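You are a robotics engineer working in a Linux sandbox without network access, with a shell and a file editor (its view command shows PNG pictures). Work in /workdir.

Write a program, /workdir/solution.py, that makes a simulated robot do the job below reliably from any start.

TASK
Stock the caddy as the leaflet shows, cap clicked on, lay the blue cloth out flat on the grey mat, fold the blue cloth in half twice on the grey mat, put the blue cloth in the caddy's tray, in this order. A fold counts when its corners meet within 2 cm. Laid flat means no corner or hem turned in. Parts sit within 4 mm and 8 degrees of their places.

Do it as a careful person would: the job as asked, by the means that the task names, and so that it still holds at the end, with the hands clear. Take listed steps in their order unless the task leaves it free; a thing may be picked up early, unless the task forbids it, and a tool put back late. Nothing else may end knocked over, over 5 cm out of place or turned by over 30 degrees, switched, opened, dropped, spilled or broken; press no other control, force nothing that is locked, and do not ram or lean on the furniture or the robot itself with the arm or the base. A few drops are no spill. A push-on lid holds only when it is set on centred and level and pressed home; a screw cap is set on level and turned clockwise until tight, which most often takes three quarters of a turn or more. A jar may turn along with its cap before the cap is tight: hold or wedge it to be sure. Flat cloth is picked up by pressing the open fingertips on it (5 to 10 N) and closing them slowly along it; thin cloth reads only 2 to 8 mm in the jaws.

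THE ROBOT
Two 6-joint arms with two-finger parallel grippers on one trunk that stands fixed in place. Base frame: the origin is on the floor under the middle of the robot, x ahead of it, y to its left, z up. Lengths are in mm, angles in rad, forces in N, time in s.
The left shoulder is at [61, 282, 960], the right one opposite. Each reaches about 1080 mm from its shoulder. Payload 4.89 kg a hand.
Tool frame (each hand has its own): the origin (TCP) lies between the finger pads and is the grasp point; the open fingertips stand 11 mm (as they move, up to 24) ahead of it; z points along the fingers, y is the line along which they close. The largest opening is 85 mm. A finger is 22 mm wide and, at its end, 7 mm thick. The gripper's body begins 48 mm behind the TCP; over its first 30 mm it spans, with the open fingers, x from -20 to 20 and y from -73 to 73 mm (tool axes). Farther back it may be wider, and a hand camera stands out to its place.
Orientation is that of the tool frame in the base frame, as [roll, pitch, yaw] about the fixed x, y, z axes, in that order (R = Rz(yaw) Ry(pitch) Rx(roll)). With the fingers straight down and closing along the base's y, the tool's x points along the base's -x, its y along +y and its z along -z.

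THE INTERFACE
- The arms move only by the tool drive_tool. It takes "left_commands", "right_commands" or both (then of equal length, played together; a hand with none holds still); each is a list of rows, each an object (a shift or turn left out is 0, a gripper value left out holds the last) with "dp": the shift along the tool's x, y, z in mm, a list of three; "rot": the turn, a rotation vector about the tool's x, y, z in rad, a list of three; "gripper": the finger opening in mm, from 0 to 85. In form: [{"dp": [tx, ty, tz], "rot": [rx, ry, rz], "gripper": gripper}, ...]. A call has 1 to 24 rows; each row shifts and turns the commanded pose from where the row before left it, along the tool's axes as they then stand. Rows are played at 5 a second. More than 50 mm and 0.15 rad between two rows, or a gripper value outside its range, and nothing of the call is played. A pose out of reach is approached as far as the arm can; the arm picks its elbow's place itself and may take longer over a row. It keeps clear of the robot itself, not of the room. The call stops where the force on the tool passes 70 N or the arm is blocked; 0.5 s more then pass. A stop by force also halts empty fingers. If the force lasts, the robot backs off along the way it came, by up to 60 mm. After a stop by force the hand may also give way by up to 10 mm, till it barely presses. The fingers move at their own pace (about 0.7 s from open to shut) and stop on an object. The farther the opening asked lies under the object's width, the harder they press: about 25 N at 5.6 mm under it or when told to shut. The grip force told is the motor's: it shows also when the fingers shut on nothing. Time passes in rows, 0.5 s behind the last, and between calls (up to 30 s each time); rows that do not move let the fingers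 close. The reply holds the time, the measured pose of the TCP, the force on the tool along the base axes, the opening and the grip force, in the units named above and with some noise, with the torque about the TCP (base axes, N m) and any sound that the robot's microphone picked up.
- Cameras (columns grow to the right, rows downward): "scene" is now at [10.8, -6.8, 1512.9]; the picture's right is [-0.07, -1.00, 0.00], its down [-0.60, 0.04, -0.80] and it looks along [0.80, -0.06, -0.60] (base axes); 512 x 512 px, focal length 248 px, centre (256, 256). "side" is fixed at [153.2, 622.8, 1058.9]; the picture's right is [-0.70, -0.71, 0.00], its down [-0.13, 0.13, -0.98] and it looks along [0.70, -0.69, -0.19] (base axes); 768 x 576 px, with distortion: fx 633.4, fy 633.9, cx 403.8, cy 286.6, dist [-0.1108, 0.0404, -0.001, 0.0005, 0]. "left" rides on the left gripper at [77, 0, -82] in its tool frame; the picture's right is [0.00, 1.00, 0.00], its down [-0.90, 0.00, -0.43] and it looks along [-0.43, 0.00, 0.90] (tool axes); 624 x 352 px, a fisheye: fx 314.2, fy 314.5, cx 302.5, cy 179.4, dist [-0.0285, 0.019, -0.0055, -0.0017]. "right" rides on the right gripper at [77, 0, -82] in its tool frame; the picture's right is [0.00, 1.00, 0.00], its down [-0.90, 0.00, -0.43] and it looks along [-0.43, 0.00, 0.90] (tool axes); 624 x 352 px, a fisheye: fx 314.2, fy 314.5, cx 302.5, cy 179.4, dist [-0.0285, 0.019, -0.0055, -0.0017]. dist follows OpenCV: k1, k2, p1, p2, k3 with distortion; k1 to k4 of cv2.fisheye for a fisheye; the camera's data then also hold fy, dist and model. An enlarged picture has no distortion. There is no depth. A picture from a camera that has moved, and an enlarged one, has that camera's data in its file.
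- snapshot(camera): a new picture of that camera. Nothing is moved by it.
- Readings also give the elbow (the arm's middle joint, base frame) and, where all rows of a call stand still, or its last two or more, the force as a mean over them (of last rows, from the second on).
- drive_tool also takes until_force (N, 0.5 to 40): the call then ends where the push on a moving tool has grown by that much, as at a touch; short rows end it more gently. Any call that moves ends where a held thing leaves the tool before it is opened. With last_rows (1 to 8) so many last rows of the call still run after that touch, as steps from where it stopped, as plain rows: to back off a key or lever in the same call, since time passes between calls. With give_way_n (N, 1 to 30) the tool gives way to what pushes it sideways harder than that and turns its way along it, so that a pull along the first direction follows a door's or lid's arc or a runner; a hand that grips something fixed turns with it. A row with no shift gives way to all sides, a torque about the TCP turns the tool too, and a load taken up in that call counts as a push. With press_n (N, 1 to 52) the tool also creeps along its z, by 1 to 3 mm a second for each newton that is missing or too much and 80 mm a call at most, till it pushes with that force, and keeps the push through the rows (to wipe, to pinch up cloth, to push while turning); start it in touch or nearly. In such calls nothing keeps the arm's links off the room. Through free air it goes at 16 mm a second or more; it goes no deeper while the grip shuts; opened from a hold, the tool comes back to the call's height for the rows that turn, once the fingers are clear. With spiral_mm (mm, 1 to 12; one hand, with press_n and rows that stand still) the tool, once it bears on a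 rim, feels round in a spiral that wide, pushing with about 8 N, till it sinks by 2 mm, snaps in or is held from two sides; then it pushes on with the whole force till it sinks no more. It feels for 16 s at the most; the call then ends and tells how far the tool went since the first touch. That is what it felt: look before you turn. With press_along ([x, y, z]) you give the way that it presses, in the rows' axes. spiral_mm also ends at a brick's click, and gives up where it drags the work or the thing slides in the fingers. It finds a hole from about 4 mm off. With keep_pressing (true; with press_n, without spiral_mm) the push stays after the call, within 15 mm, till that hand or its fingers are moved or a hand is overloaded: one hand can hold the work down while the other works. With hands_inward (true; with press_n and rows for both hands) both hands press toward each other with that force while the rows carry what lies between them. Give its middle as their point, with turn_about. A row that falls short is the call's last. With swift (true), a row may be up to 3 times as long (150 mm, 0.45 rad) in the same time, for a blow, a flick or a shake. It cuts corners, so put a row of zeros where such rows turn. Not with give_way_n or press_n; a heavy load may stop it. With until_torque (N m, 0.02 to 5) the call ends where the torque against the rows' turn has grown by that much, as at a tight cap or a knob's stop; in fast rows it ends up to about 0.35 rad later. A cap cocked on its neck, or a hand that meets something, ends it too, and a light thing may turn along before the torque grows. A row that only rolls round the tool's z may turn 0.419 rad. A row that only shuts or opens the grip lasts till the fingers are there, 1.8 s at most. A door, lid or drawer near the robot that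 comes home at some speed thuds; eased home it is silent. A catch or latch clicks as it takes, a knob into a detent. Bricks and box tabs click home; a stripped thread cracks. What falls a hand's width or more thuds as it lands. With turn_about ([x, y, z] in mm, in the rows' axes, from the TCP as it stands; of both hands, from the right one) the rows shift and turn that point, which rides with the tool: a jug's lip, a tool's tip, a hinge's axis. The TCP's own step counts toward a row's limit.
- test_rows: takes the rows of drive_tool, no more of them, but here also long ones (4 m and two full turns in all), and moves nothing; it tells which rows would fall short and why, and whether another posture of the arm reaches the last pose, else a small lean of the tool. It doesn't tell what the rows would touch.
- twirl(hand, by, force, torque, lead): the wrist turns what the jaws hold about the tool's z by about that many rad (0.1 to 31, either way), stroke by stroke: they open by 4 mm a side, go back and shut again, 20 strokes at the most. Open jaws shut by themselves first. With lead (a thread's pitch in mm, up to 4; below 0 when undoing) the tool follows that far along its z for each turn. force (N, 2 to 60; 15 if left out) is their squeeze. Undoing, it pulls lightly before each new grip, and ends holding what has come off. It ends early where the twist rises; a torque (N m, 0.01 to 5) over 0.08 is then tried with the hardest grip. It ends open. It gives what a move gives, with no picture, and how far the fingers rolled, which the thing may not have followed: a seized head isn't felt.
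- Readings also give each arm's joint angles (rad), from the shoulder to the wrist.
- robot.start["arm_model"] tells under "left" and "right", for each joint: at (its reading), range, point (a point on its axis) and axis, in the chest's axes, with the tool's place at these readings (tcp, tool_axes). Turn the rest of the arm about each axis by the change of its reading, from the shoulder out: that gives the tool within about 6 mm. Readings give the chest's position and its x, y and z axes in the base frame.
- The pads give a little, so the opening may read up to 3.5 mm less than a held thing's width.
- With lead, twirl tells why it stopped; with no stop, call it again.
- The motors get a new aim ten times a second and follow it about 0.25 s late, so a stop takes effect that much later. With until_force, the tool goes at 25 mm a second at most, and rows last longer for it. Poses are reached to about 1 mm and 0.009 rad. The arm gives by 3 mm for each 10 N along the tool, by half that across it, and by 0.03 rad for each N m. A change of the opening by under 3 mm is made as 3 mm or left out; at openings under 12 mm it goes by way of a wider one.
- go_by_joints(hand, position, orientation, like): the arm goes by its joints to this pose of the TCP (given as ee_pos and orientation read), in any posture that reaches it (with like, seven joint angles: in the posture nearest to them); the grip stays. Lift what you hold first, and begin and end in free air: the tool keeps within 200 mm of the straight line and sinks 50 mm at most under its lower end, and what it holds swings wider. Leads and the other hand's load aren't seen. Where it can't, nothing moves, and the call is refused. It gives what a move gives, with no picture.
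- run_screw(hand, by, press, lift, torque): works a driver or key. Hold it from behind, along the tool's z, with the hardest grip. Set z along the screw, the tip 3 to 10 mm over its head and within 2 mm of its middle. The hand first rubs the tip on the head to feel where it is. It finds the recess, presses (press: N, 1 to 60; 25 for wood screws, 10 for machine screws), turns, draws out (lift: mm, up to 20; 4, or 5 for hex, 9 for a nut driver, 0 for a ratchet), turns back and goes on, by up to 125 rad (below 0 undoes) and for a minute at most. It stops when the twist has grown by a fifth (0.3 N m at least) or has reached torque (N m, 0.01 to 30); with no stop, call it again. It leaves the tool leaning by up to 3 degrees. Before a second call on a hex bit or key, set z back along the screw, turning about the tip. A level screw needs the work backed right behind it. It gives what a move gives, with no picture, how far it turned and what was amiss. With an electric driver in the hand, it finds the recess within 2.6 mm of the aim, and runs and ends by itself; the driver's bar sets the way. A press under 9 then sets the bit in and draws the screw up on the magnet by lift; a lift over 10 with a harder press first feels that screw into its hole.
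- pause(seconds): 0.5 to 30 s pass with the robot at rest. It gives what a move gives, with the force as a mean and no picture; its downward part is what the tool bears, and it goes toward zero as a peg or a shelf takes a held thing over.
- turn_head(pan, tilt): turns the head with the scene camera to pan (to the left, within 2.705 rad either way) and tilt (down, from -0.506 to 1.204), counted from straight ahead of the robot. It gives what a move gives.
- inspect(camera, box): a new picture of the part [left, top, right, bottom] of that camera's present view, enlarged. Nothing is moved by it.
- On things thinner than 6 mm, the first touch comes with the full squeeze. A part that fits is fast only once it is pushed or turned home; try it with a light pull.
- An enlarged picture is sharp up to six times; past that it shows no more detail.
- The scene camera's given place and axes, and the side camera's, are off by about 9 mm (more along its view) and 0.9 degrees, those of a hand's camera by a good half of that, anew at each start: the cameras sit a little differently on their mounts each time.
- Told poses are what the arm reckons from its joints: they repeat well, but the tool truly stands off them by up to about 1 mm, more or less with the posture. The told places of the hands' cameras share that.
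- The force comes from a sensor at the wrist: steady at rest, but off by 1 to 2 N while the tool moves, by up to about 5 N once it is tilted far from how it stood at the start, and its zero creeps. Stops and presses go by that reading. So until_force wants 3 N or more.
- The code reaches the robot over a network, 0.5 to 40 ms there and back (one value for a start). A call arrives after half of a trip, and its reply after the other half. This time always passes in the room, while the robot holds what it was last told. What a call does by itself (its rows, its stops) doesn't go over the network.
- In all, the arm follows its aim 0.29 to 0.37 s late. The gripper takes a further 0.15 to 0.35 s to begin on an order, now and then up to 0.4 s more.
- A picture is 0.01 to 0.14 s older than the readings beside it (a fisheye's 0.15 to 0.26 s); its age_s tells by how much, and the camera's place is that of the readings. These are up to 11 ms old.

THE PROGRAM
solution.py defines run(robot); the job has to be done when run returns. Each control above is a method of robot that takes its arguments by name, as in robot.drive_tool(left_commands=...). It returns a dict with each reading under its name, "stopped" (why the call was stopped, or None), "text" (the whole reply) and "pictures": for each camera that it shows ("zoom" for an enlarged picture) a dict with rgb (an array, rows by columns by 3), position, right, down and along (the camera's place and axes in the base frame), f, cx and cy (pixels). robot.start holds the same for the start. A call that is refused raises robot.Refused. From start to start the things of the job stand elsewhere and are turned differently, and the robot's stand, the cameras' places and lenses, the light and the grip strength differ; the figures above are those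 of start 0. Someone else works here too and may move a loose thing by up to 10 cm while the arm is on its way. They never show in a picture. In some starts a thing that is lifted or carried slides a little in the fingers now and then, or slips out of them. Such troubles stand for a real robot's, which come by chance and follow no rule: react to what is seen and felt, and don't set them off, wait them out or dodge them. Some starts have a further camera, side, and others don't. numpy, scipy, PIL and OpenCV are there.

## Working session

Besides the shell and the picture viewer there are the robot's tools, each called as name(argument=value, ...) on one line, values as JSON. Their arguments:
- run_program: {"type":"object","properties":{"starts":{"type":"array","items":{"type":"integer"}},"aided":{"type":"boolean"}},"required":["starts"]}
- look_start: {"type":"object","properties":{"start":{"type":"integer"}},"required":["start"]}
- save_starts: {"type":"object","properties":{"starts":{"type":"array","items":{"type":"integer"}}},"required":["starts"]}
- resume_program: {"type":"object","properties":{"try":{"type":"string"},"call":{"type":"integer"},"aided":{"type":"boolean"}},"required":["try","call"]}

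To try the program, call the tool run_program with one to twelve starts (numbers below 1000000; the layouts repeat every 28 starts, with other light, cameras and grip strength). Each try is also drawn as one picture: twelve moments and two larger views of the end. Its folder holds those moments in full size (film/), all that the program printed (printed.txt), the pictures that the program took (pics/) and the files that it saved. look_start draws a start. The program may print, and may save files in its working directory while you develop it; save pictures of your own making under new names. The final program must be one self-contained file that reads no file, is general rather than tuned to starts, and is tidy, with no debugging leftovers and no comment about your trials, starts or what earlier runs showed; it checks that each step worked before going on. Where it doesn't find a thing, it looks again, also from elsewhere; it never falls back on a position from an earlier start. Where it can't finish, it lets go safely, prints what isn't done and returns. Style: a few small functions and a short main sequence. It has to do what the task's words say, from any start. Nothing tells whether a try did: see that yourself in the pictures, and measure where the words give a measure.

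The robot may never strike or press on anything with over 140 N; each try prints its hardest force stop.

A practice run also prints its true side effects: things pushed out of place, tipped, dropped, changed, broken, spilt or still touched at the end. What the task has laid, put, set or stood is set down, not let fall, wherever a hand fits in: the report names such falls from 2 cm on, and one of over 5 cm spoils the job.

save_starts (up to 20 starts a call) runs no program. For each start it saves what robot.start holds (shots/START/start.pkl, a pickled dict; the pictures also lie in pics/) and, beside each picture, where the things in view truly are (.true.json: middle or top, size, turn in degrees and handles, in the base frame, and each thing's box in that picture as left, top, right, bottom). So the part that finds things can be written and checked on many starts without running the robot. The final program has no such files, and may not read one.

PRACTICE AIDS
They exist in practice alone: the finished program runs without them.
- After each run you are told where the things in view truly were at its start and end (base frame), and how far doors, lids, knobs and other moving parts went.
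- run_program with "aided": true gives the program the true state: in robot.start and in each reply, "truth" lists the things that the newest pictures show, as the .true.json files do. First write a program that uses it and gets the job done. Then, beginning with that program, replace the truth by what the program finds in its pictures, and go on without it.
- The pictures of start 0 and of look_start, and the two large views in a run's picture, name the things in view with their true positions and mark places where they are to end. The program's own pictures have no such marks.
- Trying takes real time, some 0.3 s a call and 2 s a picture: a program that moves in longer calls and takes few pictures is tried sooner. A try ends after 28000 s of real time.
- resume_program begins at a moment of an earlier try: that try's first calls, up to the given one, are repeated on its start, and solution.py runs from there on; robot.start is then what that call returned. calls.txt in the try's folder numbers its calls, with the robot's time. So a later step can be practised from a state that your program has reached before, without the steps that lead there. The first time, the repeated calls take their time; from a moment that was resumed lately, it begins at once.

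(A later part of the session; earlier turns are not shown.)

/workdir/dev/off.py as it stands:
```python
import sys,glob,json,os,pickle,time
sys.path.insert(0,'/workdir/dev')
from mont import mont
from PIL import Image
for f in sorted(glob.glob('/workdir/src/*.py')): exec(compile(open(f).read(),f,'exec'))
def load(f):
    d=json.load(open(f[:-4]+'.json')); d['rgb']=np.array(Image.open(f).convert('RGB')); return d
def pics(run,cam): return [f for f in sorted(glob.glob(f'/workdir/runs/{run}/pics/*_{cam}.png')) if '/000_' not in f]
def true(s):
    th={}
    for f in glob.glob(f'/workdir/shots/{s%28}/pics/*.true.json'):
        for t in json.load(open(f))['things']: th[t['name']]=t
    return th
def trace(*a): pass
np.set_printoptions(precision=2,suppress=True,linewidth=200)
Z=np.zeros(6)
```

```bash
cd /workdir; cat src/70_seecloth* src/75_cloth* 
```

```text
# ---------------------------------------------------------------- seeing the cloth

CLOTH_SIDE = 295.0
Corner = namedtuple("Corner", "p inward angle index")


def cloth_outline(view, centre, reach):
    """The cloth's outline on the table, counterclockwise, as points 2 mm apart; None if it doesn't show."""
    points = grid(centre + UP * 2, reach, 1.0)
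    mask = ~opened(~largest(opened(painted("blue", view.sample(points)) > 0.5, 3)), 7)
    if mask.sum() < 400:
        return None
    ring = max(cv2.findContours(mask.astype(np.uint8), cv2.RETR_EXTERNAL, cv2.CHAIN_APPROX_NONE)[0], key=len)[:, 0]
    ring = ndimage.gaussian_filter1d(points[ring[:, 1], ring[:, 0]], 1.5, axis=0, mode="wrap") - UP * 2
    ring = ring[::1 if area_of(ring) > 0 else -1]
    run = np.r_[0, np.cumsum(np.linalg.norm(np.diff(ring, axis=0), axis=1))]
    return np.column_stack([np.interp(np.arange(0, run[-1], 2.0), run, values) for values in ring.T])


def area_of(outline):
    return np.cross(outline, np.roll(outline, -1, 0))[:, 2].sum() / 2


def corners_of(outline, widest=2.2, arm=14):
    """The places where an outline turns sharply outward."""
    before, after = (unit(np.roll(outline, k, 0) - outline + 1e-9) for k in (arm, -arm))
    angles = np.arctan2(np.cross(after, before)[:, 2], np.sum(after * before, 1)) % (2 * np.pi)
    sharp = (angles == ndimage.minimum_filter1d(angles, 2 * arm + 1, mode="wrap")) & (angles < widest)
    return [Corner(outline[i], unit(before[i] + after[i]), angles[i], i) for i in np.flatnonzero(sharp)]


def see_cloth(rig, room, hands=HANDS):
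    """The cloth's whole outline, seen from the head with the free hands out of the way."""
    def look_at(centre):
        rest(rig, *hands)
        outline = cloth_outline(rig.look("scene", at=grid(centre, 270, 270)), centre, 270)
        if outline is not None:
            room.cloth = at_height((outline.min(0) + outline.max(0)) / 2, room.level)
        return outline if outline is not None and abs(outline - centre).max() < 262 else None

    for _ in range(2):
        outline = look_at(room.cloth)
        if outline is not None:
            return outline
    for view, patch, reach in sightings(rig, room, room.cloth):
        outline = cloth_outline(view, patch, reach)
        if outline is not None:
            look_at(outline.mean(0))
            outline = look_at(room.cloth)
        if outline is not None:
            return outline
    raise Trouble("the cloth is not found")


def free_hem(outline):
    """The two corners that most likely have a whole hem between them, counterclockwise; or None."""
    best, least = None, 50.0
    corners = corners_of(outline)
    for a in corners:
        for b in corners:
            length = np.linalg.norm(b.p - a.p)
            if 0.75 < length / CLOTH_SIDE < 1.1:
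                along = unit(b.p - a.p)
                between_them = np.roll(outline, -a.index, 0)[:(b.index - a.index) % len(outline)]
                bulge = np.cross(between_them - a.p, along)[:, 2]
                fault = max(bulge.max(), -0.5 * bulge.min()) + 0.3 * abs(length - CLOTH_SIDE) + \
                    25 * (abs(a.angle - np.pi / 2) + abs(b.angle - np.pi / 2)) + 15 * (along[1] < 0)
                trace("hem", a.p[:2], b.p[:2], length, a.angle, b.angle, bulge.min(), bulge.max(), fault)
                if fault < least:
                    best, least = (a, b), fault
    return best


def quad_of(outline):
    """The four-sided figure that fits an outline: its corners, counterclockwise, and for each
    how far the outline strays from it there."""
    box = cv2.boxPoints(cv2.minAreaRect(outline[:, :2].astype(np.float32)))
    quad = np.array([at_height(p, outline[0, 2]) for p in box])
    quad = quad[::1 if area_of(quad) > 0 else -1]
    for _ in range(2):
        hems = unit(np.roll(quad, -1, 0) - quad)
        depth = np.cross(hems[:, None], outline - quad[:, None])[..., 2]
        nearest = np.argmin(depth, 0)
        lines = [cv2.fitLine(outline[nearest == k, :2].astype(np.float32), cv2.DIST_L1, 0, 0.01, 0.01)[:, 0]
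                 if np.sum(nearest == k) > 9 else np.r_[hems[k, :2], quad[k, :2]] for k in range(4)]
        for k, (a, b) in enumerate(zip(np.roll(lines, 1, 0), lines)):
            quad[k, :2] = a[2:] + a[:2] * np.linalg.lstsq(np.c_[a[:2], -b[:2]], b[2:] - a[2:], rcond=None)[0][0]
    distances = np.linalg.norm(outline - quad[:, None], axis=-1)
    strays = [max(distances[k].min(), abs(depth.min(0))[np.argmin(distances, 0) == k].max(initial=0)) for k in range(4)]
    return quad, np.array(strays)


def sides_of(quad):
    return np.linalg.norm(np.roll(quad, -1, 0) - quad, axis=1)
# ---------------------------------------------------------------- handling the cloth

# A pinch is a point for the fingertips, a yaw and a lean; the cloth's ridge between the jaws runs along heading(yaw).
Pinch = namedtuple("Pinch", "p yaw lean", defaults=[0.0])
OUTWARD = {hand: -SIDE[hand] * np.pi / 2 for hand in HANDS}     # yaws of hands side by side, with their cameras apart


def pinch_pose(room, hand, pinch, opening=30):
    """The hand's pose with its fingertips on the table at a pinch; None if that is out of reach or hemmed in."""
    for lean in pinch.lean + np.array([0, 0.1, -0.1, 0.2, -0.2, 0.3, -0.3, 0.45, -0.45]):
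        R = facing_down(pinch.yaw, lean)
        pose = Pose(at_height(pinch.p, room.level_at(pinch.p) + 11 * abs(np.sin(lean))) - tip_ahead(opening) * R[:, 2], R)
        if slack(hand, raised(pose, 70)) > 3 and abs(pinch.yaw) < 2.65:
            return pose if clearance(pose, opening, room.balls() + room.walls) > 3 else None
    return None


def carrying_pose(hand, pinch):
    """The hand's pose with its fingertips at a pinch in the air, leaning outward as far as the reach needs."""
    outward = unit(at_height(pinch.p - [60, 420 * SIDE[hand], 0], 0))
    for lean in np.arange(0, 1.0, 0.05):
        R = tipped(facing_down(pinch.yaw, pinch.lean), lean, outward)
        pose = Pose(pinch.p - tip_ahead(0) * R[:, 2], R)
        if slack(hand, pose) > 8:
            break
    return pose


def pinch_of(rig, hand):
    pose = rig.pose(hand)
    return Pinch(pose.p + tip_ahead(0) * pose.R[:, 2], yaw_of(pose.R))


def span_of(rig):
    return np.linalg.norm((pinch_of(rig, "left").p - pinch_of(rig, "right").p)[:2])


def abreast(middle, angle, span, yaws=OUTWARD):
    """Pinches for both hands, a span apart on a line turned from the y axis by an angle; close hands lean apart."""
    return {hand: Pinch(middle + SIDE[hand] * span / 2 * heading(angle + np.pi / 2), yaws[hand] + angle, 0.17 * (span < 170))
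            for hand in HANDS}


def lifted(rig, room, hands, height):
    lean = 0.17 * (len(hands) == 2 and span_of(rig) < 170)
    return {hand: Pinch(at_height(pinch_of(rig, hand).p, room.level + height), pinch_of(rig, hand).yaw, lean) for hand in hands}


def hover(rig, room, pinches):
    """Brings the hands over their pinches; returns what each hand's camera sees round its pinch, or None."""
    poses = {hand: pinch_pose(room, hand, pinch) for hand, pinch in pinches.items()}
    if None in poses.values():
        return None
    ways = {hand: rig.over(hand, raised(pose, 70), room.level + HOVER) for hand, pose in poses.items()}
    rig.follow(*({hand: way[min(k, len(way) - 1)] for hand, way in ways.items()} for k in range(3)),
               grip=70, step=48, exact=True)
    return {hand: rig.look(hand, at=grid(pinch.p, 55, 55)) for hand, pinch in pinches.items()}


def touch_down(rig, room, pinches, opening, force):
    """Sets the fingertips on the cloth at pinches; tells whether they got there."""
    poses = {hand: pinch_pose(room, hand, pinch, opening) for hand, pinch in pinches.items()}
    return (None not in poses.values()
            and rig.follow({hand: raised(pose, 45) for hand, pose in poses.items()}, grip=opening, exact=True)
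            and rig.follow({hand: raised(pose, 7) for hand, pose in poses.items()}, step=12)
            and rig.drive({hand: [{}] * 10 for hand in poses}, press_n=force))


def holds_cloth(rig, *hands):
    return all(1.0 < rig.width(hand) < 16 for hand in hands) and "left the tool" not in str(rig.reading["stopped"])


def close_on(rig, hands, opening, force):
    """Closes the pressed fingertips slowly along the cloth; jaws that stay wide are eased and shut again."""
    for _ in range(3):
        rig.drive({hand: [{"gripper": float(g)} for g in (*np.arange(opening - 6, 4, -6), 0, 0)] for hand in hands},
                  press_n=force)
        rig.drive({hand: [{}] * 6 for hand in hands}, press_n=2)
        trace("pinch", {hand: (rig.width(hand), rig.squeeze(hand)) for hand in hands})
        hands, opening, force = [hand for hand in hands if rig.width(hand) > 5.5], 20, 2
        if not hands:
            break


def pinch_up(rig, room, pinches, opening=30, force=7):
    """Pinches the cloth up from the table, a second time where a hand has missed; tells whether all hold it."""
    hands = list(pinches)
    for wider in (0, 6):
        if not touch_down(rig, room, {hand: pinches[hand] for hand in hands}, opening + wider, force):
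            return False
        close_on(rig, hands, opening + wider, force)
        hands = [hand for hand in hands if not holds_cloth(rig, hand)]
        if not hands:
            return True
    return False


def sweep(rig, *stops, step=20, **options):
    """Moves the pinching hands through stops, each a pinch for each hand; tells whether they still hold the cloth."""
    there = rig.follow(*({hand: carrying_pose(hand, pinch) for hand, pinch in stop.items()} for stop in stops),
                       step=step, **options)
    return there and holds_cloth(rig, *stops[0])


def laying_way(room, end, travel, length, brush=80):
    """The way of a held edge that brushes the hanging hem back, lays the cloth down and drags it on to an end."""
    return [at_height(end - travel * back, room.level + height) for back, height in (
        (length + 10 + brush, length + 8), (length + 10, length - 22), (30, 28), (0, 18), (0, 7))]


def lift_off(rig, room, hands):
    rig.follow(*({hand: carrying_pose(hand, pinch) for hand, pinch in lifted(rig, room, hands, height).items()}
                 for height in (50, HOVER - 25)), step=25)


def release(rig, room, hands):
    """Opens the hands pressed on the cloth, which smooths out their pinches, and takes them up."""
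    rig.drive({hand: [{}] * 9 for hand in hands}, press_n=5)
    rig.drive({hand: [{"gripper": opening} for opening in (12, 20, 28, 36, 42)] for hand in hands}, press_n=5)
    lift_off(rig, room, hands)


def give_up(rig, room, hands):
    """Lets down whatever of the cloth the hands still hold."""
    holders = [hand for hand in hands if 1.0 < rig.width(hand) < 16]
    if holders:
        sweep(rig, lifted(rig, room, holders, 30))
        release(rig, room, holders)
    lift_off(rig, room, hands)
```

```bash
cd /workdir; cat src/78_flat* src/80_fold*; cat dev/cl.py dev/replay.py /tmp/s.py dev/spy.py dev/res.py
```

```text
# ---------------------------------------------------------------- laying the cloth flat

def corner_near(view, corner):
    """A corner of the cloth as a close view shows it; None if it is no longer there."""
    outline = cloth_outline(view, corner.p, 60)
    if outline is None:
        return None
    near = outline[np.linalg.norm(outline - corner.p, axis=1) < 25]
    trace("corner", corner.p[:2], len(near) and near[np.argmin(near @ corner.inward)] - corner.p)
    if not len(near) or (near @ corner.inward).min() < corner.p @ corner.inward - 20:
        return None
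    depth = near @ corner.inward
    return corner._replace(p=near[depth < depth.min() + 1].mean(0))


def pinch_corners(rig, room, corners, pinches):
    """Pinches a corner with each hand; the pinches follow what a close look shows of the corners."""
    views = hover(rig, room, pinches)
    seen = views and {hand: corner_near(views[hand], corner) for hand, corner in corners.items()}
    return seen and all(seen.values()) and pinch_up(rig, room, {
        hand: pinch._replace(p=pinch.p + seen[hand].p - corners[hand].p) for hand, pinch in pinches.items()})


def draw_out(rig, room, outline):
    """Lifts the cloth by a tip and trails it out on the table, still held; returns its outline, or None."""
    middle = outline.mean(0)
    for tip in sorted(corners_of(outline, 2.6), key=lambda c: 40 * c.angle - np.linalg.norm(c.p - middle)):
        pinch = Pinch(tip.p + 30 * tip.inward, wrap(angle_of(tip.inward), np.pi))
        if pinch_pose(room, "left", pinch) and all(np.linalg.norm(tip.p - p) > 45 for p in room.tried):
            break
    else:
        room.tried = []
        return None
    end, length = placed(room.mat, (-95, 490, 0)), 1.25 * CLOTH_SIDE
    way = [{"left": Pinch(p, np.clip(pinch.yaw, -0.5, 0.5))}
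           for p in laying_way(room, end, heading(room.mat.angle + np.pi / 2), length)]
    room.tried.append(tip.p)
    if pinch_corners(rig, room, {"left": tip}, {"left": pinch}) and sweep(rig, lifted(rig, room, ["left"], 250), *way):
        room.cloth, room.tried = end - [0, length / 2, 0], [end + [0, 20, 0]]
        return see_cloth(rig, room, ["right"])
    return None


def unravel(rig, room, outline):
    """Lays the cloth out doubled but askew, so that a whole hem shows: it is held by one corner,
    and by a hem near the opposite corner."""
    outline = draw_out(rig, room, outline)
    if outline is None:
        return give_up(rig, room, ["left"])
    held = pinch_of(rig, "left")
    k = np.argmax(np.linalg.norm(outline - held.p, axis=1))
    trace("kite", outline[k], np.linalg.norm(outline[k] - held.p))
    hem = np.roll(outline, -k, 0)[-V["P"] // 2 - 8:-V["P"] // 2 + 8]
    along = unit(hem[-1] - hem[0])
    pinch = Pinch(hem.mean(0) + 15 * np.cross(UP, along), angle_of(-along))
    if np.linalg.norm(outline[k] - held.p) > 0.92 * CLOTH_SIDE and hover(rig, room, {"right": pinch}) \
            and pinch_up(rig, room, {"right": pinch}):
        yaws, span = {"left": held.yaw, "right": np.pi / 2}, span_of(rig) + V["more"]
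        end = placed(room.mat, (-160, 120, 0))
        way = laying_way(room, end, -heading(room.mat.angle), 0.7 * CLOTH_SIDE, 50)
        room.cloth, room.tried = end + [110, 0, 0], []
        if sweep(rig, lifted(rig, room, HANDS, 200), abreast(at_height(end + [100, 0, 0], room.level + 270), 0, span, yaws),
                 *(abreast(p, 0, span, yaws) for p in way)):
            return release(rig, room, HANDS)
    give_up(rig, room, HANDS)


def stretch(rig, most):
    """Draws the hands apart till the hem is taut between them."""
    way = unit(pinch_of(rig, "left").p - pinch_of(rig, "right").p) * (most - span_of(rig)) / 2
    rig.follow({hand: Pose(rig.pose(hand).p + SIDE[hand] * way, rig.pose(hand).R) for hand in HANDS}, step=1.5, until_force=3)
    trace("stretch", span_of(rig), most)


def spread(rig, room, a, b):
    """Lifts the cloth by the corners of a hem and lays it out on the mat, that hem leading."""
    corners = dict(zip(HANDS, sorted((a, b), key=lambda corner: -corner.p[1])))
    line = corners["left"].p - corners["right"].p
    angle, inward = angle_of(line) - np.pi / 2, np.cross(UP, unit(b.p - a.p))
    pinches = abreast((a.p + b.p) / 2 + V["deep"] * inward, angle, np.linalg.norm(line) - 34)
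    if pinch_corners(rig, room, corners, pinches):
        travel = heading(room.mat.angle) * (1 if b.p[1] > a.p[1] else -1)
        room.cloth, length = placed(room.mat, (-35, 25, 0)), CLOTH_SIDE - V["deep"] - 15
        way = laying_way(room, room.cloth + travel * (length - CLOTH_SIDE / 2), travel, length, 45 + 35 * travel[0])
        if sweep(rig, lifted(rig, room, HANDS, 150), abreast(at_height(room.cloth, way[0][2] + 30), room.mat.angle, span_of(rig))):
            stretch(rig, CLOTH_SIDE - 28)
            if sweep(rig, *(abreast(p, room.mat.angle, span_of(rig) - 2) for p in way)):
                return release(rig, room, HANDS)
    give_up(rig, room, HANDS)


def iron(rig, room, corner, inward, across):
    """Smooths a corner by opening the pressed fingertips on it, along its middle line or across that."""
    pinch = Pinch(corner + 24 * inward, wrap(angle_of(inward) + np.pi / 2 * (not across), np.pi))
    hand = "left" if corner[1] > room.cloth[1] else "right"
    trace("iron", hand, corner[:2], across)
    rest(rig, *(other for other in HANDS if other != hand))
    if hover(rig, room, {hand: pinch}) and touch_down(rig, room, {hand: pinch}, 0, 5):
        release(rig, room, [hand])


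def on_mat(room, points, margin=3):
    return abs((points - room.mat.centre) @ turn(UP * room.mat.angle))[:, :2].max() < MAT_SIDE / 2 - margin


def far_hem(outline, quad):
    """The corners of an open cloth's hem that lies farthest from the robot."""
    k = np.argmax((quad + np.roll(quad, -1, 0))[:, 0])
    nearest = [np.argmin(np.linalg.norm(outline - p, axis=1)) for p in quad]
    return [Corner(outline[nearest[i]], unit(quad.mean(0) - quad[i]), np.pi / 2, nearest[i]) for i in (k, (k + 1) % 4)]


def lay_flat(rig, room):
    """Works on the cloth till it lies open and square on the mat, with no corner turned in; returns its corners."""
    ironed, last_area = 0, 0.0
    for _ in range(14):
        outline = see_cloth(rig, room)
        quad, strays = quad_of(outline)
        area, sides = area_of(outline) / CLOTH_SIDE ** 2, sides_of(quad) / CLOTH_SIDE
        trace("state", area, sides_of(quad), strays)
        squared = abs(wrap(angle_of(quad[1] - quad[0]) - room.mat.angle, np.pi / 2)) < 0.3
        in_place = area > 0.92 and sides.min() > 0.93 and squared and on_mat(room, quad)
        hem = far_hem(outline, quad) if area > 0.85 else 0.45 < area and last_area + 0.1 < area and free_hem(outline)
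        if in_place and strays.max() < 7:
            return quad
        if in_place and ironed < 2:
            for p in quad[strays >= 7]:
                iron(rig, room, p, unit(quad.mean(0) - p), across=ironed == 1)
            ironed += 1
        elif hem:
            spread(rig, room, *hem)
            ironed, last_area = 0, area
        else:
            unravel(rig, room, outline)
            ironed, last_area = 0, 0.0
    raise Trouble("the cloth doesn't lie flat")
# ---------------------------------------------------------------- folding the cloth

FOLD_ANGLE = np.pi / 4      # the creases are laid askew, so that the hands can take each fold side by side


def slip_off(rig, room, hands, travel, lip):
    """Lets go of a crease: the jaws open ahead, and the rear finger brushes the pinched lip over."""
    shifts = [3 * travel, 6 * travel, 0 * UP, 0 * UP] + [lip / 3 * travel + dz * UP for dz in (0, 2, 6)]
    rig.drive({hand: [{"dp": (rig.pose(hand).R.T @ shift).tolist(), "gripper": 26 if k else 14}
                      for k, shift in enumerate(shifts)] for hand in hands})
    lift_off(rig, room, hands)


def middle_line(quad, angle, insets):
    """Pinches near both ends of the cloth's middle line that runs nearest to an angle, and the length of its halves."""
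    middles = (quad + np.roll(quad, -1, 0)) / 2
    k = np.argmax(middles @ heading(angle + np.pi / 2))
    along = unit(np.cross(UP, middles[k - 1] - middles[k - 3]))
    reach = along @ (middles[k] - middles[k - 2]) / 2
    ends = quad.mean(0) + (reach - insets[0]) * along, quad.mean(0) - (reach - insets[1]) * along
    return (abreast((ends[0] + ends[1]) / 2, angle_of(along) - np.pi / 2, np.linalg.norm(ends[0] - ends[1])),
            np.linalg.norm(middles[k - 1] - middles[k - 3]) / 2)


def lay_doubled(rig, room, middle, angle, half, lip):
    """Lifts the pinched middle line till the halves hang, and lays them down with the crease leading."""
    span, travel, length = span_of(rig), -heading(angle), half - lip
    way = laying_way(room, middle + travel * (length - half / 2), travel, length)
    if sweep(rig, lifted(rig, room, HANDS, 60), lifted(rig, room, HANDS, length + 25), step=12) and \
            sweep(rig, *(abreast(p + UP * 2, angle, span) for p in way), step=12):
        room.cloth = middle
        return slip_off(rig, room, HANDS, travel, lip)
    give_up(rig, room, HANDS)


def fold_once(rig, room, quad):
    pinches, half = middle_line(quad, room.mat.angle, (16, 16))
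    if hover(rig, room, pinches) and pinch_up(rig, room, pinches):
        return lay_doubled(rig, room, placed(room.mat, (-30, 10, 0)), room.mat.angle - FOLD_ANGLE, half, 15)
    give_up(rig, room, HANDS)


def fold_again(rig, room, quad):
    """The first crease is raised first: that arches both layers, so that the other hand gets both hems."""
    pinches, half = middle_line(quad, room.mat.angle + FOLD_ANGLE, (14, 20))
    crease, hems = ({hand: pinches[hand]} for hand in HANDS)
    inward = unit(pinches["right"].p - pinches["left"].p)
    arch = pinches["left"]._replace(p=pinches["left"].p + UP * V["cone"] + inward * V["cone"] ** 2 / 400)
    if hover(rig, room, pinches) and pinch_up(rig, room, crease, V["open"]) and sweep(rig, {"left": arch}, step=8):
        rig.look("right", at=grid(pinches["right"].p, 70, 70))
        if pinch_up(rig, room, hems, V["open"], V["press"]):
            return lay_doubled(rig, room, placed(room.mat, (-55, -35, 0)), room.mat.angle + FOLD_ANGLE, half, V["open"] / 2)
    give_up(rig, room, HANDS)


def folded_to(rig, room, length, width):
    """The cloth's corners if it lies on the mat as a neat rectangle of this size, else None."""
    outline = see_cloth(rig, room)
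    quad, strays = quad_of(outline)
    sides = np.sort(sides_of(quad))
    trace("gaps", area_of(outline) / length / width, sides_of(quad), strays)
    neat = abs(sides - [width, width, length, length]).max() < 22 and strays.max() < 20
    return quad if neat and on_mat(room, quad) else None


def fold_cloth(rig, room):
    """Lays the cloth flat and folds it twice; after a bad fold it begins again. Returns the packet's corners."""
    for _ in range(2):
        fold_once(rig, room, lay_flat(rig, room))
        quad = folded_to(rig, room, CLOTH_SIDE, CLOTH_SIDE / 2)
        if quad is not None:
            fold_again(rig, room, quad)
            quad = folded_to(rig, room, CLOTH_SIDE / 2, CLOTH_SIDE / 2)
        if quad is not None:
            return quad
    raise Trouble("the cloth is not folded")


def pinch_crease(rig, room, edge, outward):
    """Pinches all layers at a crease with the right hand: one finger holds them down, the other pushes the crease to it."""
    pinch = Pinch(edge - 6 * outward, wrap(angle_of(outward) + np.pi / 2))
    if not (hover(rig, room, {"right": pinch}) and touch_down(rig, room, {"right": pinch}, 40, 4)):
        return False
    back = (rig.pose("right").R.T @ -outward * 2.5).tolist()
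    for opening in (35, 30, 25, 20, 15, 10):
        rig.drive({"right": [{"gripper": opening}, {"dp": back}]}, press_n=4)
    rig.drive({"right": [{"gripper": 0}] + [{}] * 5}, press_n=2)
    trace("pinch", rig.width("right"), rig.squeeze("right"))
    return holds_cloth(rig, "right")


def put_in_tray(rig, room, quad):
    """Draws the packet by its crease over the tray's wall, so that its loose hems always trail."""
    survey_caddy(rig, room)
    middles = (quad + np.roll(quad, -1, 0)) / 2
    edge = middles[np.argmin(middles @ heading(room.mat.angle + FOLD_ANGLE))]
    if not pinch_crease(rig, room, edge, unit(edge - quad.mean(0))):
        return give_up(rig, room, ["right"])
    way = [Pinch(placed(room.caddy, (-5, y, z)), room.caddy.angle) for y, z in ((190, 60), (60, 65), (-20, 45), (-52, FLOOR + 10))]
    if sweep(rig, *({"right": pinch} for pinch in way), step=10):
        room.cloth = room.caddy.centre
        return slip_off(rig, room, ["right"], heading(room.caddy.angle - np.pi / 2), 14)
    give_up(rig, room, ["right"])
"""cloth digest of logs: python3 dev/cl.py run... ; prints traces with the true corner gaps"""
import sys,re,itertools
import numpy as np
for run in sys.argv[1:]:
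    print('==',run); T=None; n=0
    for l in open(f'/workdir/runs/{run}/log.txt'):
        if l.startswith('      T blue'): T=eval(l[l.index('[['):])
        elif l[0].isdigit():
            n=l.split()[0]
            if 'short by' in l or 'blocked' in l or 'left the tool' in l: print('  ',n,l[l.index('!!'):][:150].strip())
        elif re.match(r'## (quad|state|pinch|stretch|kite|gaps|flat|iron|tray)',l):
            s=''
            if T and re.match(r'## (quad|state|gaps|flat|tray)',l):
                c=np.array(T[1]); s=' | true '+str([int(np.linalg.norm(c[i]-c[j])) for i,j in ((0,1),(1,2),(2,3),(3,0),(0,2),(1,3))])+f' open {T[2]} top {T[3]-740:.0f}'
            print(n,re.sub(r'(\d)\.\d+',r'\1',l[3:].strip())[:130] if l[3:7] in('quad','stre','kite') else l[3:].strip()[:130],s)
import re
def mounts(run):
    for l in open(f'/workdir/runs/{run}/log.txt'):
        if l.startswith('## table'):
            m=[np.array(eval(x)) for x in re.findall(r'\[[^\]]*,[^\]]*\]',l)]
            return dict(zip(('scene','left','right'),m))
def view(run,f,cam=None):
    d=load(f if '/' in f else f'/workdir/runs/{run}/pics/{f}.png'); m=mounts(run)
    return View(d,m[cam or ('scene' if d['position'][0]<100 else 'left' if f.endswith('left.png') or f.endswith('left') else 'right')])
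def gains(run):
    for l in open(f'/workdir/runs/{run}/log.txt'):
        if l.startswith('## gains'): return {k:np.array(v) for k,v in eval(l[9:]).items()}
    return dict.fromkeys(('scene','left','right'),1.0)
def heads(run,skip=2):
    out=[]
    for f in pics(run,'zoom'):
        d=load(f)
        if d['position'][0]<100: out.append((f,View(d,mounts(run)['scene'],gains(run)['scene'])))
    return out[skip:]
def top(v,c=None,half=200,label=None,step=1.):
    if c is None:
        o=cloth_outline(v,np.array([800.,50,740]),450)
        c=np.array([800.,-30,740]) if o is None else (o.min(0)+o.max(0))/2
    im=np.nan_to_num(v.sample(grid(c,half,step))).clip(0,255).astype(np.uint8)[::-1,::-1].copy()
    if label: cv2.putText(im,label,(3,16),0,0.6,(255,255,0),2)
    return im
def sheet(runs,cols,skip=2,h=None,half=200):
    ims=[]
    for r in runs:
        row=[top(v,label=r[9:]+':'+f[-12:-9],half=half) for f,v in heads(r,skip)][:cols]
        ims+=row+[np.zeros((5,5,3),np.uint8)]*(cols-len(row))
    mont(ims,'/tmp/a.png',cols,h or 1600//cols)
exec(open('/workdir/dev/off.py').read()); exec(open('/workdir/dev/replay.py').read())
ims=[]; n=int(sys.argv[1])
for r in sys.argv[2:]:
  for f,v in heads(r,0)[-n:]: ims.append(top(v,half=180,step=0.7,label=r))
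mont(ims,'/tmp/a.png',max(n,3),min(500,1600//max(n,3)))

# ---------------------------------------------------------------- dev only
import time as _time, pickle as _pickle, traceback as _tb, sys as _sys
np.set_printoptions(precision=2, suppress=True, linewidth=200)
_LOG = []
def _fmt(a):
    if isinstance(a, (float, np.floating)): return f"{a:.3f}"
    if isinstance(a, tuple): return "(" + ", ".join(_fmt(x) for x in a) + ")"
    return str(a)
def trace(*a):
    with open("log.txt", "a") as f: f.write("## " + " ".join(_fmt(x) for x in a) + "\n")
class Spy:
    def __init__(s, robot):
        s.r = robot; s.start = robot.start; s.Refused = robot.Refused; s.n = 0; s.truth = {}
        open("log.txt", "w").close(); s.note(robot.start)
    def note(s, r):
        out = ""
        for t in r.get("truth", []) or []:
            key = [t.get(k) for k in ("centre", "tilt", "own_corners", "lies_open", "top_z") if k in t]
            if s.truth.get(t["name"], [None])[0] != key and key: out += f"      T {t['name']} {key}\n"
            s.truth[t["name"]] = (key, t)
        return out
    def __getattr__(s, name):
        def call(**kw):
            s.n += 1
            r = getattr(s.r, name)(**kw)
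            line = f"{s.n} {r.get('time_s')} {name[:5]} " + " ".join(f"{k.replace('_commands', '')}={len(v) if 'commands' in k else v}" for k, v in kw.items())
            for h in ("left", "right"):
                if h + "_commands" in kw or kw.get("hand") == h:
                    line += f" {h[0]}{r[h+'_ee_pos']} F{r[h+'_wrist_force']} w{r[h+'_gripper_width']} g{r[h+'_grasp_force']}"
            if name not in ("snapshot", "inspect"):
                note = r["text"].split("time_s")[0].strip()
                extra = {k: v for k, v in r.items() if k not in s.start and k != "truth" and "joints allow" not in k and "mean force" not in k}
                if note or r["stopped"] or extra: line += f" !! {(r['stopped'] or '')[:110]} | {note.replace(r['stopped'] or '@', '')} {extra or ''}"
            with open("log.txt", "a") as f: f.write(line + "\n" + s.note(r))
            return r
        return call
"""python3 dev/res.py RUN main.py -> builds solution.py with restore() for that run"""
import sys,re,subprocess
import numpy as np
run,main=sys.argv[1:3]
L=open(f'/workdir/runs/{run}/log.txt').read().split('\n')
tab=next(l for l in L if l.startswith('## table'))
m=[eval(x) for x in re.findall(r'\[[^\]]*,[^\]]*\]',tab)][:3]
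g=next(l for l in L if l.startswith('## gains'))[9:]
def place(l):
    a=re.search(r'\(\[([^\]]*)\], ([-\d.]+)\)',l); return [float(x) for x in a[1].split()],float(a[2])
mats=[place(l) for l in L if l.startswith('## calib')]
mat=(np.mean([x[0] for x in mats],0).tolist(),float(np.mean([x[1] for x in mats])))
cad=[place(l) for l in L if l.startswith('## caddy')][-1]
code=f'''
def restore(robot):
    spy = Spy(robot)
    spy.start = dict(robot.start); spy.start["pictures"] = {{c: robot.snapshot(camera=c)["pictures"][c] for c in ("scene", "left", "right")}}
    rig = Rig(spy)
    rig.mounts = dict(zip(("scene", "left", "right"), map(np.array, {m})))
    rig.gains = {{k: np.array(v) for k, v in {g}.items()}}
    room = Room(Place(np.array({mat[0]}), {mat[1]}), find_table(rig.lens("scene"), {mat[0][2]}))
    room.caddy = Place(np.array({cad[0]}), {cad[1]})
    trace("table", *{m}); trace("gains", {g})
    trace("calib", room.mat); trace("caddy", room.caddy)
    return rig, room
'''
open('/tmp/_res.py','w').write(code+open(main).read())
subprocess.run(['bash','/workdir/dev/build.sh','/tmp/_res.py'])
```

```bash
cd /workdir; cat src/00* src/10* src/20*
```

```text
import copy
from collections import namedtuple

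import cv2
import numpy as np
from scipy import ndimage
from scipy.optimize import least_squares
from scipy.spatial.transform import Rotation

MAT_SIDE = 400.0
# ---------------------------------------------------------------- geometry

UP = np.array([0.0, 0.0, 1.0])
Pose = namedtuple("Pose", "p R")
Place = namedtuple("Place", "centre angle")     # a point on the table and a heading


def unit(v):
    v = np.asarray(v, float)
    return v / np.linalg.norm(v, axis=-1, keepdims=True)


def heading(angle):
    return np.array([np.cos(angle), np.sin(angle), 0.0])


def angle_of(v):
    return float(np.arctan2(v[1], v[0]))


def wrap(angle, period=2 * np.pi):
    return (angle + period / 2) % period - period / 2


def turn(vector):
    return Rotation.from_rotvec(vector).as_matrix()


def at_height(p, z):
    return np.array([p[0], p[1], z], float)


def placed(place, local):
    """Points given in a place's own frame, in the base frame."""
    return place.centre + np.asarray(local, float) @ turn(UP * place.angle).T


def facing_down(yaw, lean=0.0):
    """Tool axes with the fingers down. At yaw 0 they close along y and the camera looks ahead;
    lean swings the fingers about their closing line, away from the camera."""
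    return turn(UP * yaw) @ turn([0, np.pi - lean, 0])


def tipped(R, angle, toward):
    """Tool axes R with the fingers swung toward a level direction."""
    return turn(angle * np.cross(toward, UP)) @ R


def grid(centre, half, step):
    """Level points round a centre; rows run along x, columns along y."""
    dx, dy = np.meshgrid(*(np.arange(-h, h + step / 2, step) for h in np.broadcast_to(half, 2)), indexing="ij")
    return centre + np.stack([dx, dy, 0 * dx], -1)


# ---------------------------------------------------------------- pictures

class View:
    """A picture and its camera, corrected by `mount` (shift and turn in the camera's own axes) and colour gains."""

    def __init__(self, data, mount, gains=1.0):
        self.data = data
        self.rgb = (np.asarray(data["rgb"]) * gains).astype(np.float32)
        self.told = Rotation.from_matrix(np.column_stack([data[k] for k in ("right", "down", "along")])).as_matrix()
        self.seat(mount)

    def seat(self, mount):
        self.position = np.asarray(self.data["position"], float) + self.told @ mount[:3]
        self.axes = self.told @ turn(mount[3:])

    def project(self, points):
        d = self.data
        x, y, z = np.moveaxis((np.asarray(points) - self.position) @ self.axes, -1, 0)
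        if d.get("model") == "fisheye":
            r = np.hypot(x, y) + 1e-9
            a = np.minimum(np.arctan2(r, z), 1.6)
            scale = a * np.polyval([*d["dist"][::-1], 1.0], a * a) / r
        else:
            scale = 1 / np.maximum(z, 1e-3)
        return np.stack([d["cx"] + d["f"] * scale * x, d["cy"] + d.get("fy", d["f"]) * scale * y], -1) - 0.5

    def sample(self, points, image=None):
        """The picture's values at points in space; NaN outside it."""
        image = self.rgb if image is None else image
        uv = np.clip(self.project(points), -9, 9999).astype(np.float32)
        count = uv.size // 2
        flat = np.resize(uv.reshape(-1, 2), (-(-count // 1024), 1024, 2))
        values = cv2.remap(image, flat, None, cv2.INTER_LINEAR, borderValue=(np.nan,) * 4)
        return values.reshape(-1, *image.shape[2:])[:count].reshape(uv.shape[:-1] + image.shape[2:])

    def onto(self, points, z):
        """Where the sight lines through points meet the level z."""
        rays = np.asarray(points) - self.position
        return self.position + rays * ((z - self.position[2]) / rays[..., 2])[..., None]

    def pixel_size(self, points):
        return np.linalg.norm(np.asarray(points) - self.position, axis=-1) / self.data["f"]


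def largest(mask):
    count, labels, stats, _ = cv2.connectedComponentsWithStats(mask.astype(np.uint8), connectivity=4)
    return labels == 1 + np.argmax(stats[1:, cv2.CC_STAT_AREA]) if count > 1 else np.zeros_like(mask, bool)


def opened(mask, size):
    disc = cv2.getStructuringElement(cv2.MORPH_ELLIPSE, (size, size))
    return cv2.morphologyEx(mask.astype(np.uint8), cv2.MORPH_OPEN, disc) > 0
# ---------------------------------------------------------------- the robot

HANDS = ("left", "right")
SIDE = {"left": 1.0, "right": -1.0}


class Trouble(Exception):
    """A step has failed for good."""


def tip_ahead(opening):
    """How far the fingertips stand ahead of the TCP."""
    return 11 + 13 * (1 - (opening / 85.0) ** 2.6)


def yaw_of(R):
    return wrap(angle_of(R[:, 1]) - np.pi / 2)


def raised(pose, dz):
    return Pose(pose.p + UP * dz, pose.R)


def between(a, b, t):
    """A pose on the way from a to b; the wrist never turns through its half-turn stop."""
    yaw_a, yaw_b = yaw_of(a.R), yaw_of(b.R)
    A, B = turn(-UP * yaw_a) @ a.R, turn(-UP * yaw_b) @ b.R
    swing = Rotation.from_matrix(A.T @ B).as_rotvec()
    return Pose(a.p + t * (b.p - a.p), turn(UP * (yaw_a + t * (yaw_b - yaw_a))) @ A @ turn(t * swing))


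def row_between(a, b):
    return {"dp": (a.R.T @ (b.p - a.p)).tolist(), "rot": Rotation.from_matrix(a.R.T @ b.R).as_rotvec().tolist()}


def slack(hand, pose):
    """How much reach the arm has to spare at a pose, in mm."""
    fingers = pose.R[:, 2]
    wrist = pose.p - 242 * fingers - [60, 420 * SIDE[hand], 960]
    swing = angle_of(wrist) + SIDE[hand] * np.arcsin(min(1, 127 / np.hypot(*wrist[:2])))
    normal = heading(swing + np.pi / 2)
    joint = wrist - 100 * unit(np.cross(fingers, normal))
    return 803 - np.linalg.norm(joint - normal * (joint @ normal))


def rest_pose(hand):
    return Pose(np.array([600.0, 480 * SIDE[hand], 1100]), facing_down(0))


class Rig:
    """The robot, its latest readings and the seats of its cameras."""

    def __init__(self, robot):
        self.robot = robot
        self.reading = robot.start
        self.sounds = ""
        self.lenses = dict(robot.start["pictures"])
        self.seen_from = {hand: self.pose(hand) for hand in HANDS}
        self.mounts = {camera: np.zeros(6) for camera in ("scene", *HANDS)}
        self.gains = dict.fromkeys(self.mounts, 1.0)

    def pose(self, hand):
        return Pose(np.array(self.reading[hand + "_ee_pos"], float),
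                    Rotation.from_euler("xyz", self.reading[hand + "_orientation"]).as_matrix())

    def width(self, hand):
        return self.reading[hand + "_gripper_width"]

    def squeeze(self, hand):
        return self.reading[hand + "_grasp_force"]

    def heard_click(self):
        return any(word in self.sounds for word in ("snap", "click"))

    def drive(self, rows, **options):
        """Plays rows, given for each hand; tells whether they ran to their end."""
        for k in range(0, len(next(iter(rows.values()))), 24):
            commands = {hand + "_commands": rows[hand][k:k + 24] for hand in rows}
            self.reading = self.robot.drive_tool(**commands, **options)
            self.sounds += str(self.reading.get("heard", ""))
            if self.reading["stopped"]:
                return False
        return True

    def follow(self, *goals, step=40.0, grip=None, exact=False, **options):
        """Moves through goals, each a pose for one or both hands; tells whether the last was reached."""
        now = {hand: self.pose(hand) for hand in goals[0]}
        rows = {hand: [] for hand in now}
        for goal in goals:
            count = 1
            for hand, pose in goal.items():
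                angle = 20 * np.linalg.norm(row_between(now[hand], between(now[hand], pose, 0.05))["rot"])
                count = max(count, np.linalg.norm(pose.p - now[hand].p) / step, angle / 0.13)
            for hand, pose in goal.items():
                way = [between(now[hand], pose, t) for t in np.linspace(0, 1, int(np.ceil(count)) + 1)]
                rows[hand] += [row_between(a, b) for a, b in zip(way, way[1:])]
            now = goal
        for hand in rows:
            rows[hand] += [{}] * (3 if exact else 0)
            if grip is not None:
                rows[hand][0]["gripper"] = float(grip)
        if not self.drive(rows, **options):
            return False
        left = {hand: [row_between(self.pose(hand), pose), {}, {}] for hand, pose in now.items()}
        error = max(max(np.linalg.norm(row["dp"]), 100 * np.linalg.norm(row["rot"])) for row, _, _ in left.values())
        return error < 8 and (not exact or error < 0.5 or self.drive(left))

    def move(self, hand, *poses, **options):
        return self.follow(*({hand: pose} for pose in poses), **options)

    def grip(self, hands, opening):
        return self.drive({hand: [{"gripper": float(opening)}, {}] for hand in hands})

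    def over(self, hand, pose, level):
        """The way to a pose: up to a level, across, and down."""
        now = self.pose(hand)
        return [Pose(at_height(now.p, max(level, now.p[2])), now.R)][:int(now.p[2] < level - 5)] + \
               [Pose(at_height(pose.p, max(level, pose.p[2])), pose.R), pose][:1 + int(pose.p[2] < level - 5)]

    def turn_head(self, pan, tilt):
        self.reading = self.robot.turn_head(pan=float(pan), tilt=float(tilt))
        self.look("scene")

    def lens(self, camera):
        """The camera as it stands now, with its last picture."""
        data = dict(self.lenses[camera])
        if camera in HANDS:
            then, now = self.seen_from[camera], self.pose(camera)
            R = now.R @ then.R.T
            data.update({key: R @ data[key] for key in ("right", "down", "along")})
            data["position"] = now.p + R @ (np.asarray(data["position"]) - then.p)
        return View(data, self.mounts[camera], self.gains[camera])

    def look(self, camera, at=None):
        """A new picture; enlarged on the points `at`, if they are given."""
        if at is None:
            data = self.lenses[camera] = self.robot.snapshot(camera=camera)["pictures"][camera]
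            if camera in HANDS:
                self.seen_from[camera] = self.pose(camera)
        else:
            lens = self.lens(camera)
            uv = lens.project(np.reshape(at, (-1, 3)))
            size = np.array(lens.rgb.shape[1::-1])
            low = np.clip(uv.min(0), 0, size - 60)
            box = np.r_[low, np.clip(uv.max(0), low + 60, size)]
            data = self.robot.inspect(camera=camera, box=[int(v) for v in box])["pictures"]["zoom"]
        return View(data, self.mounts[camera], self.gains[camera])
```

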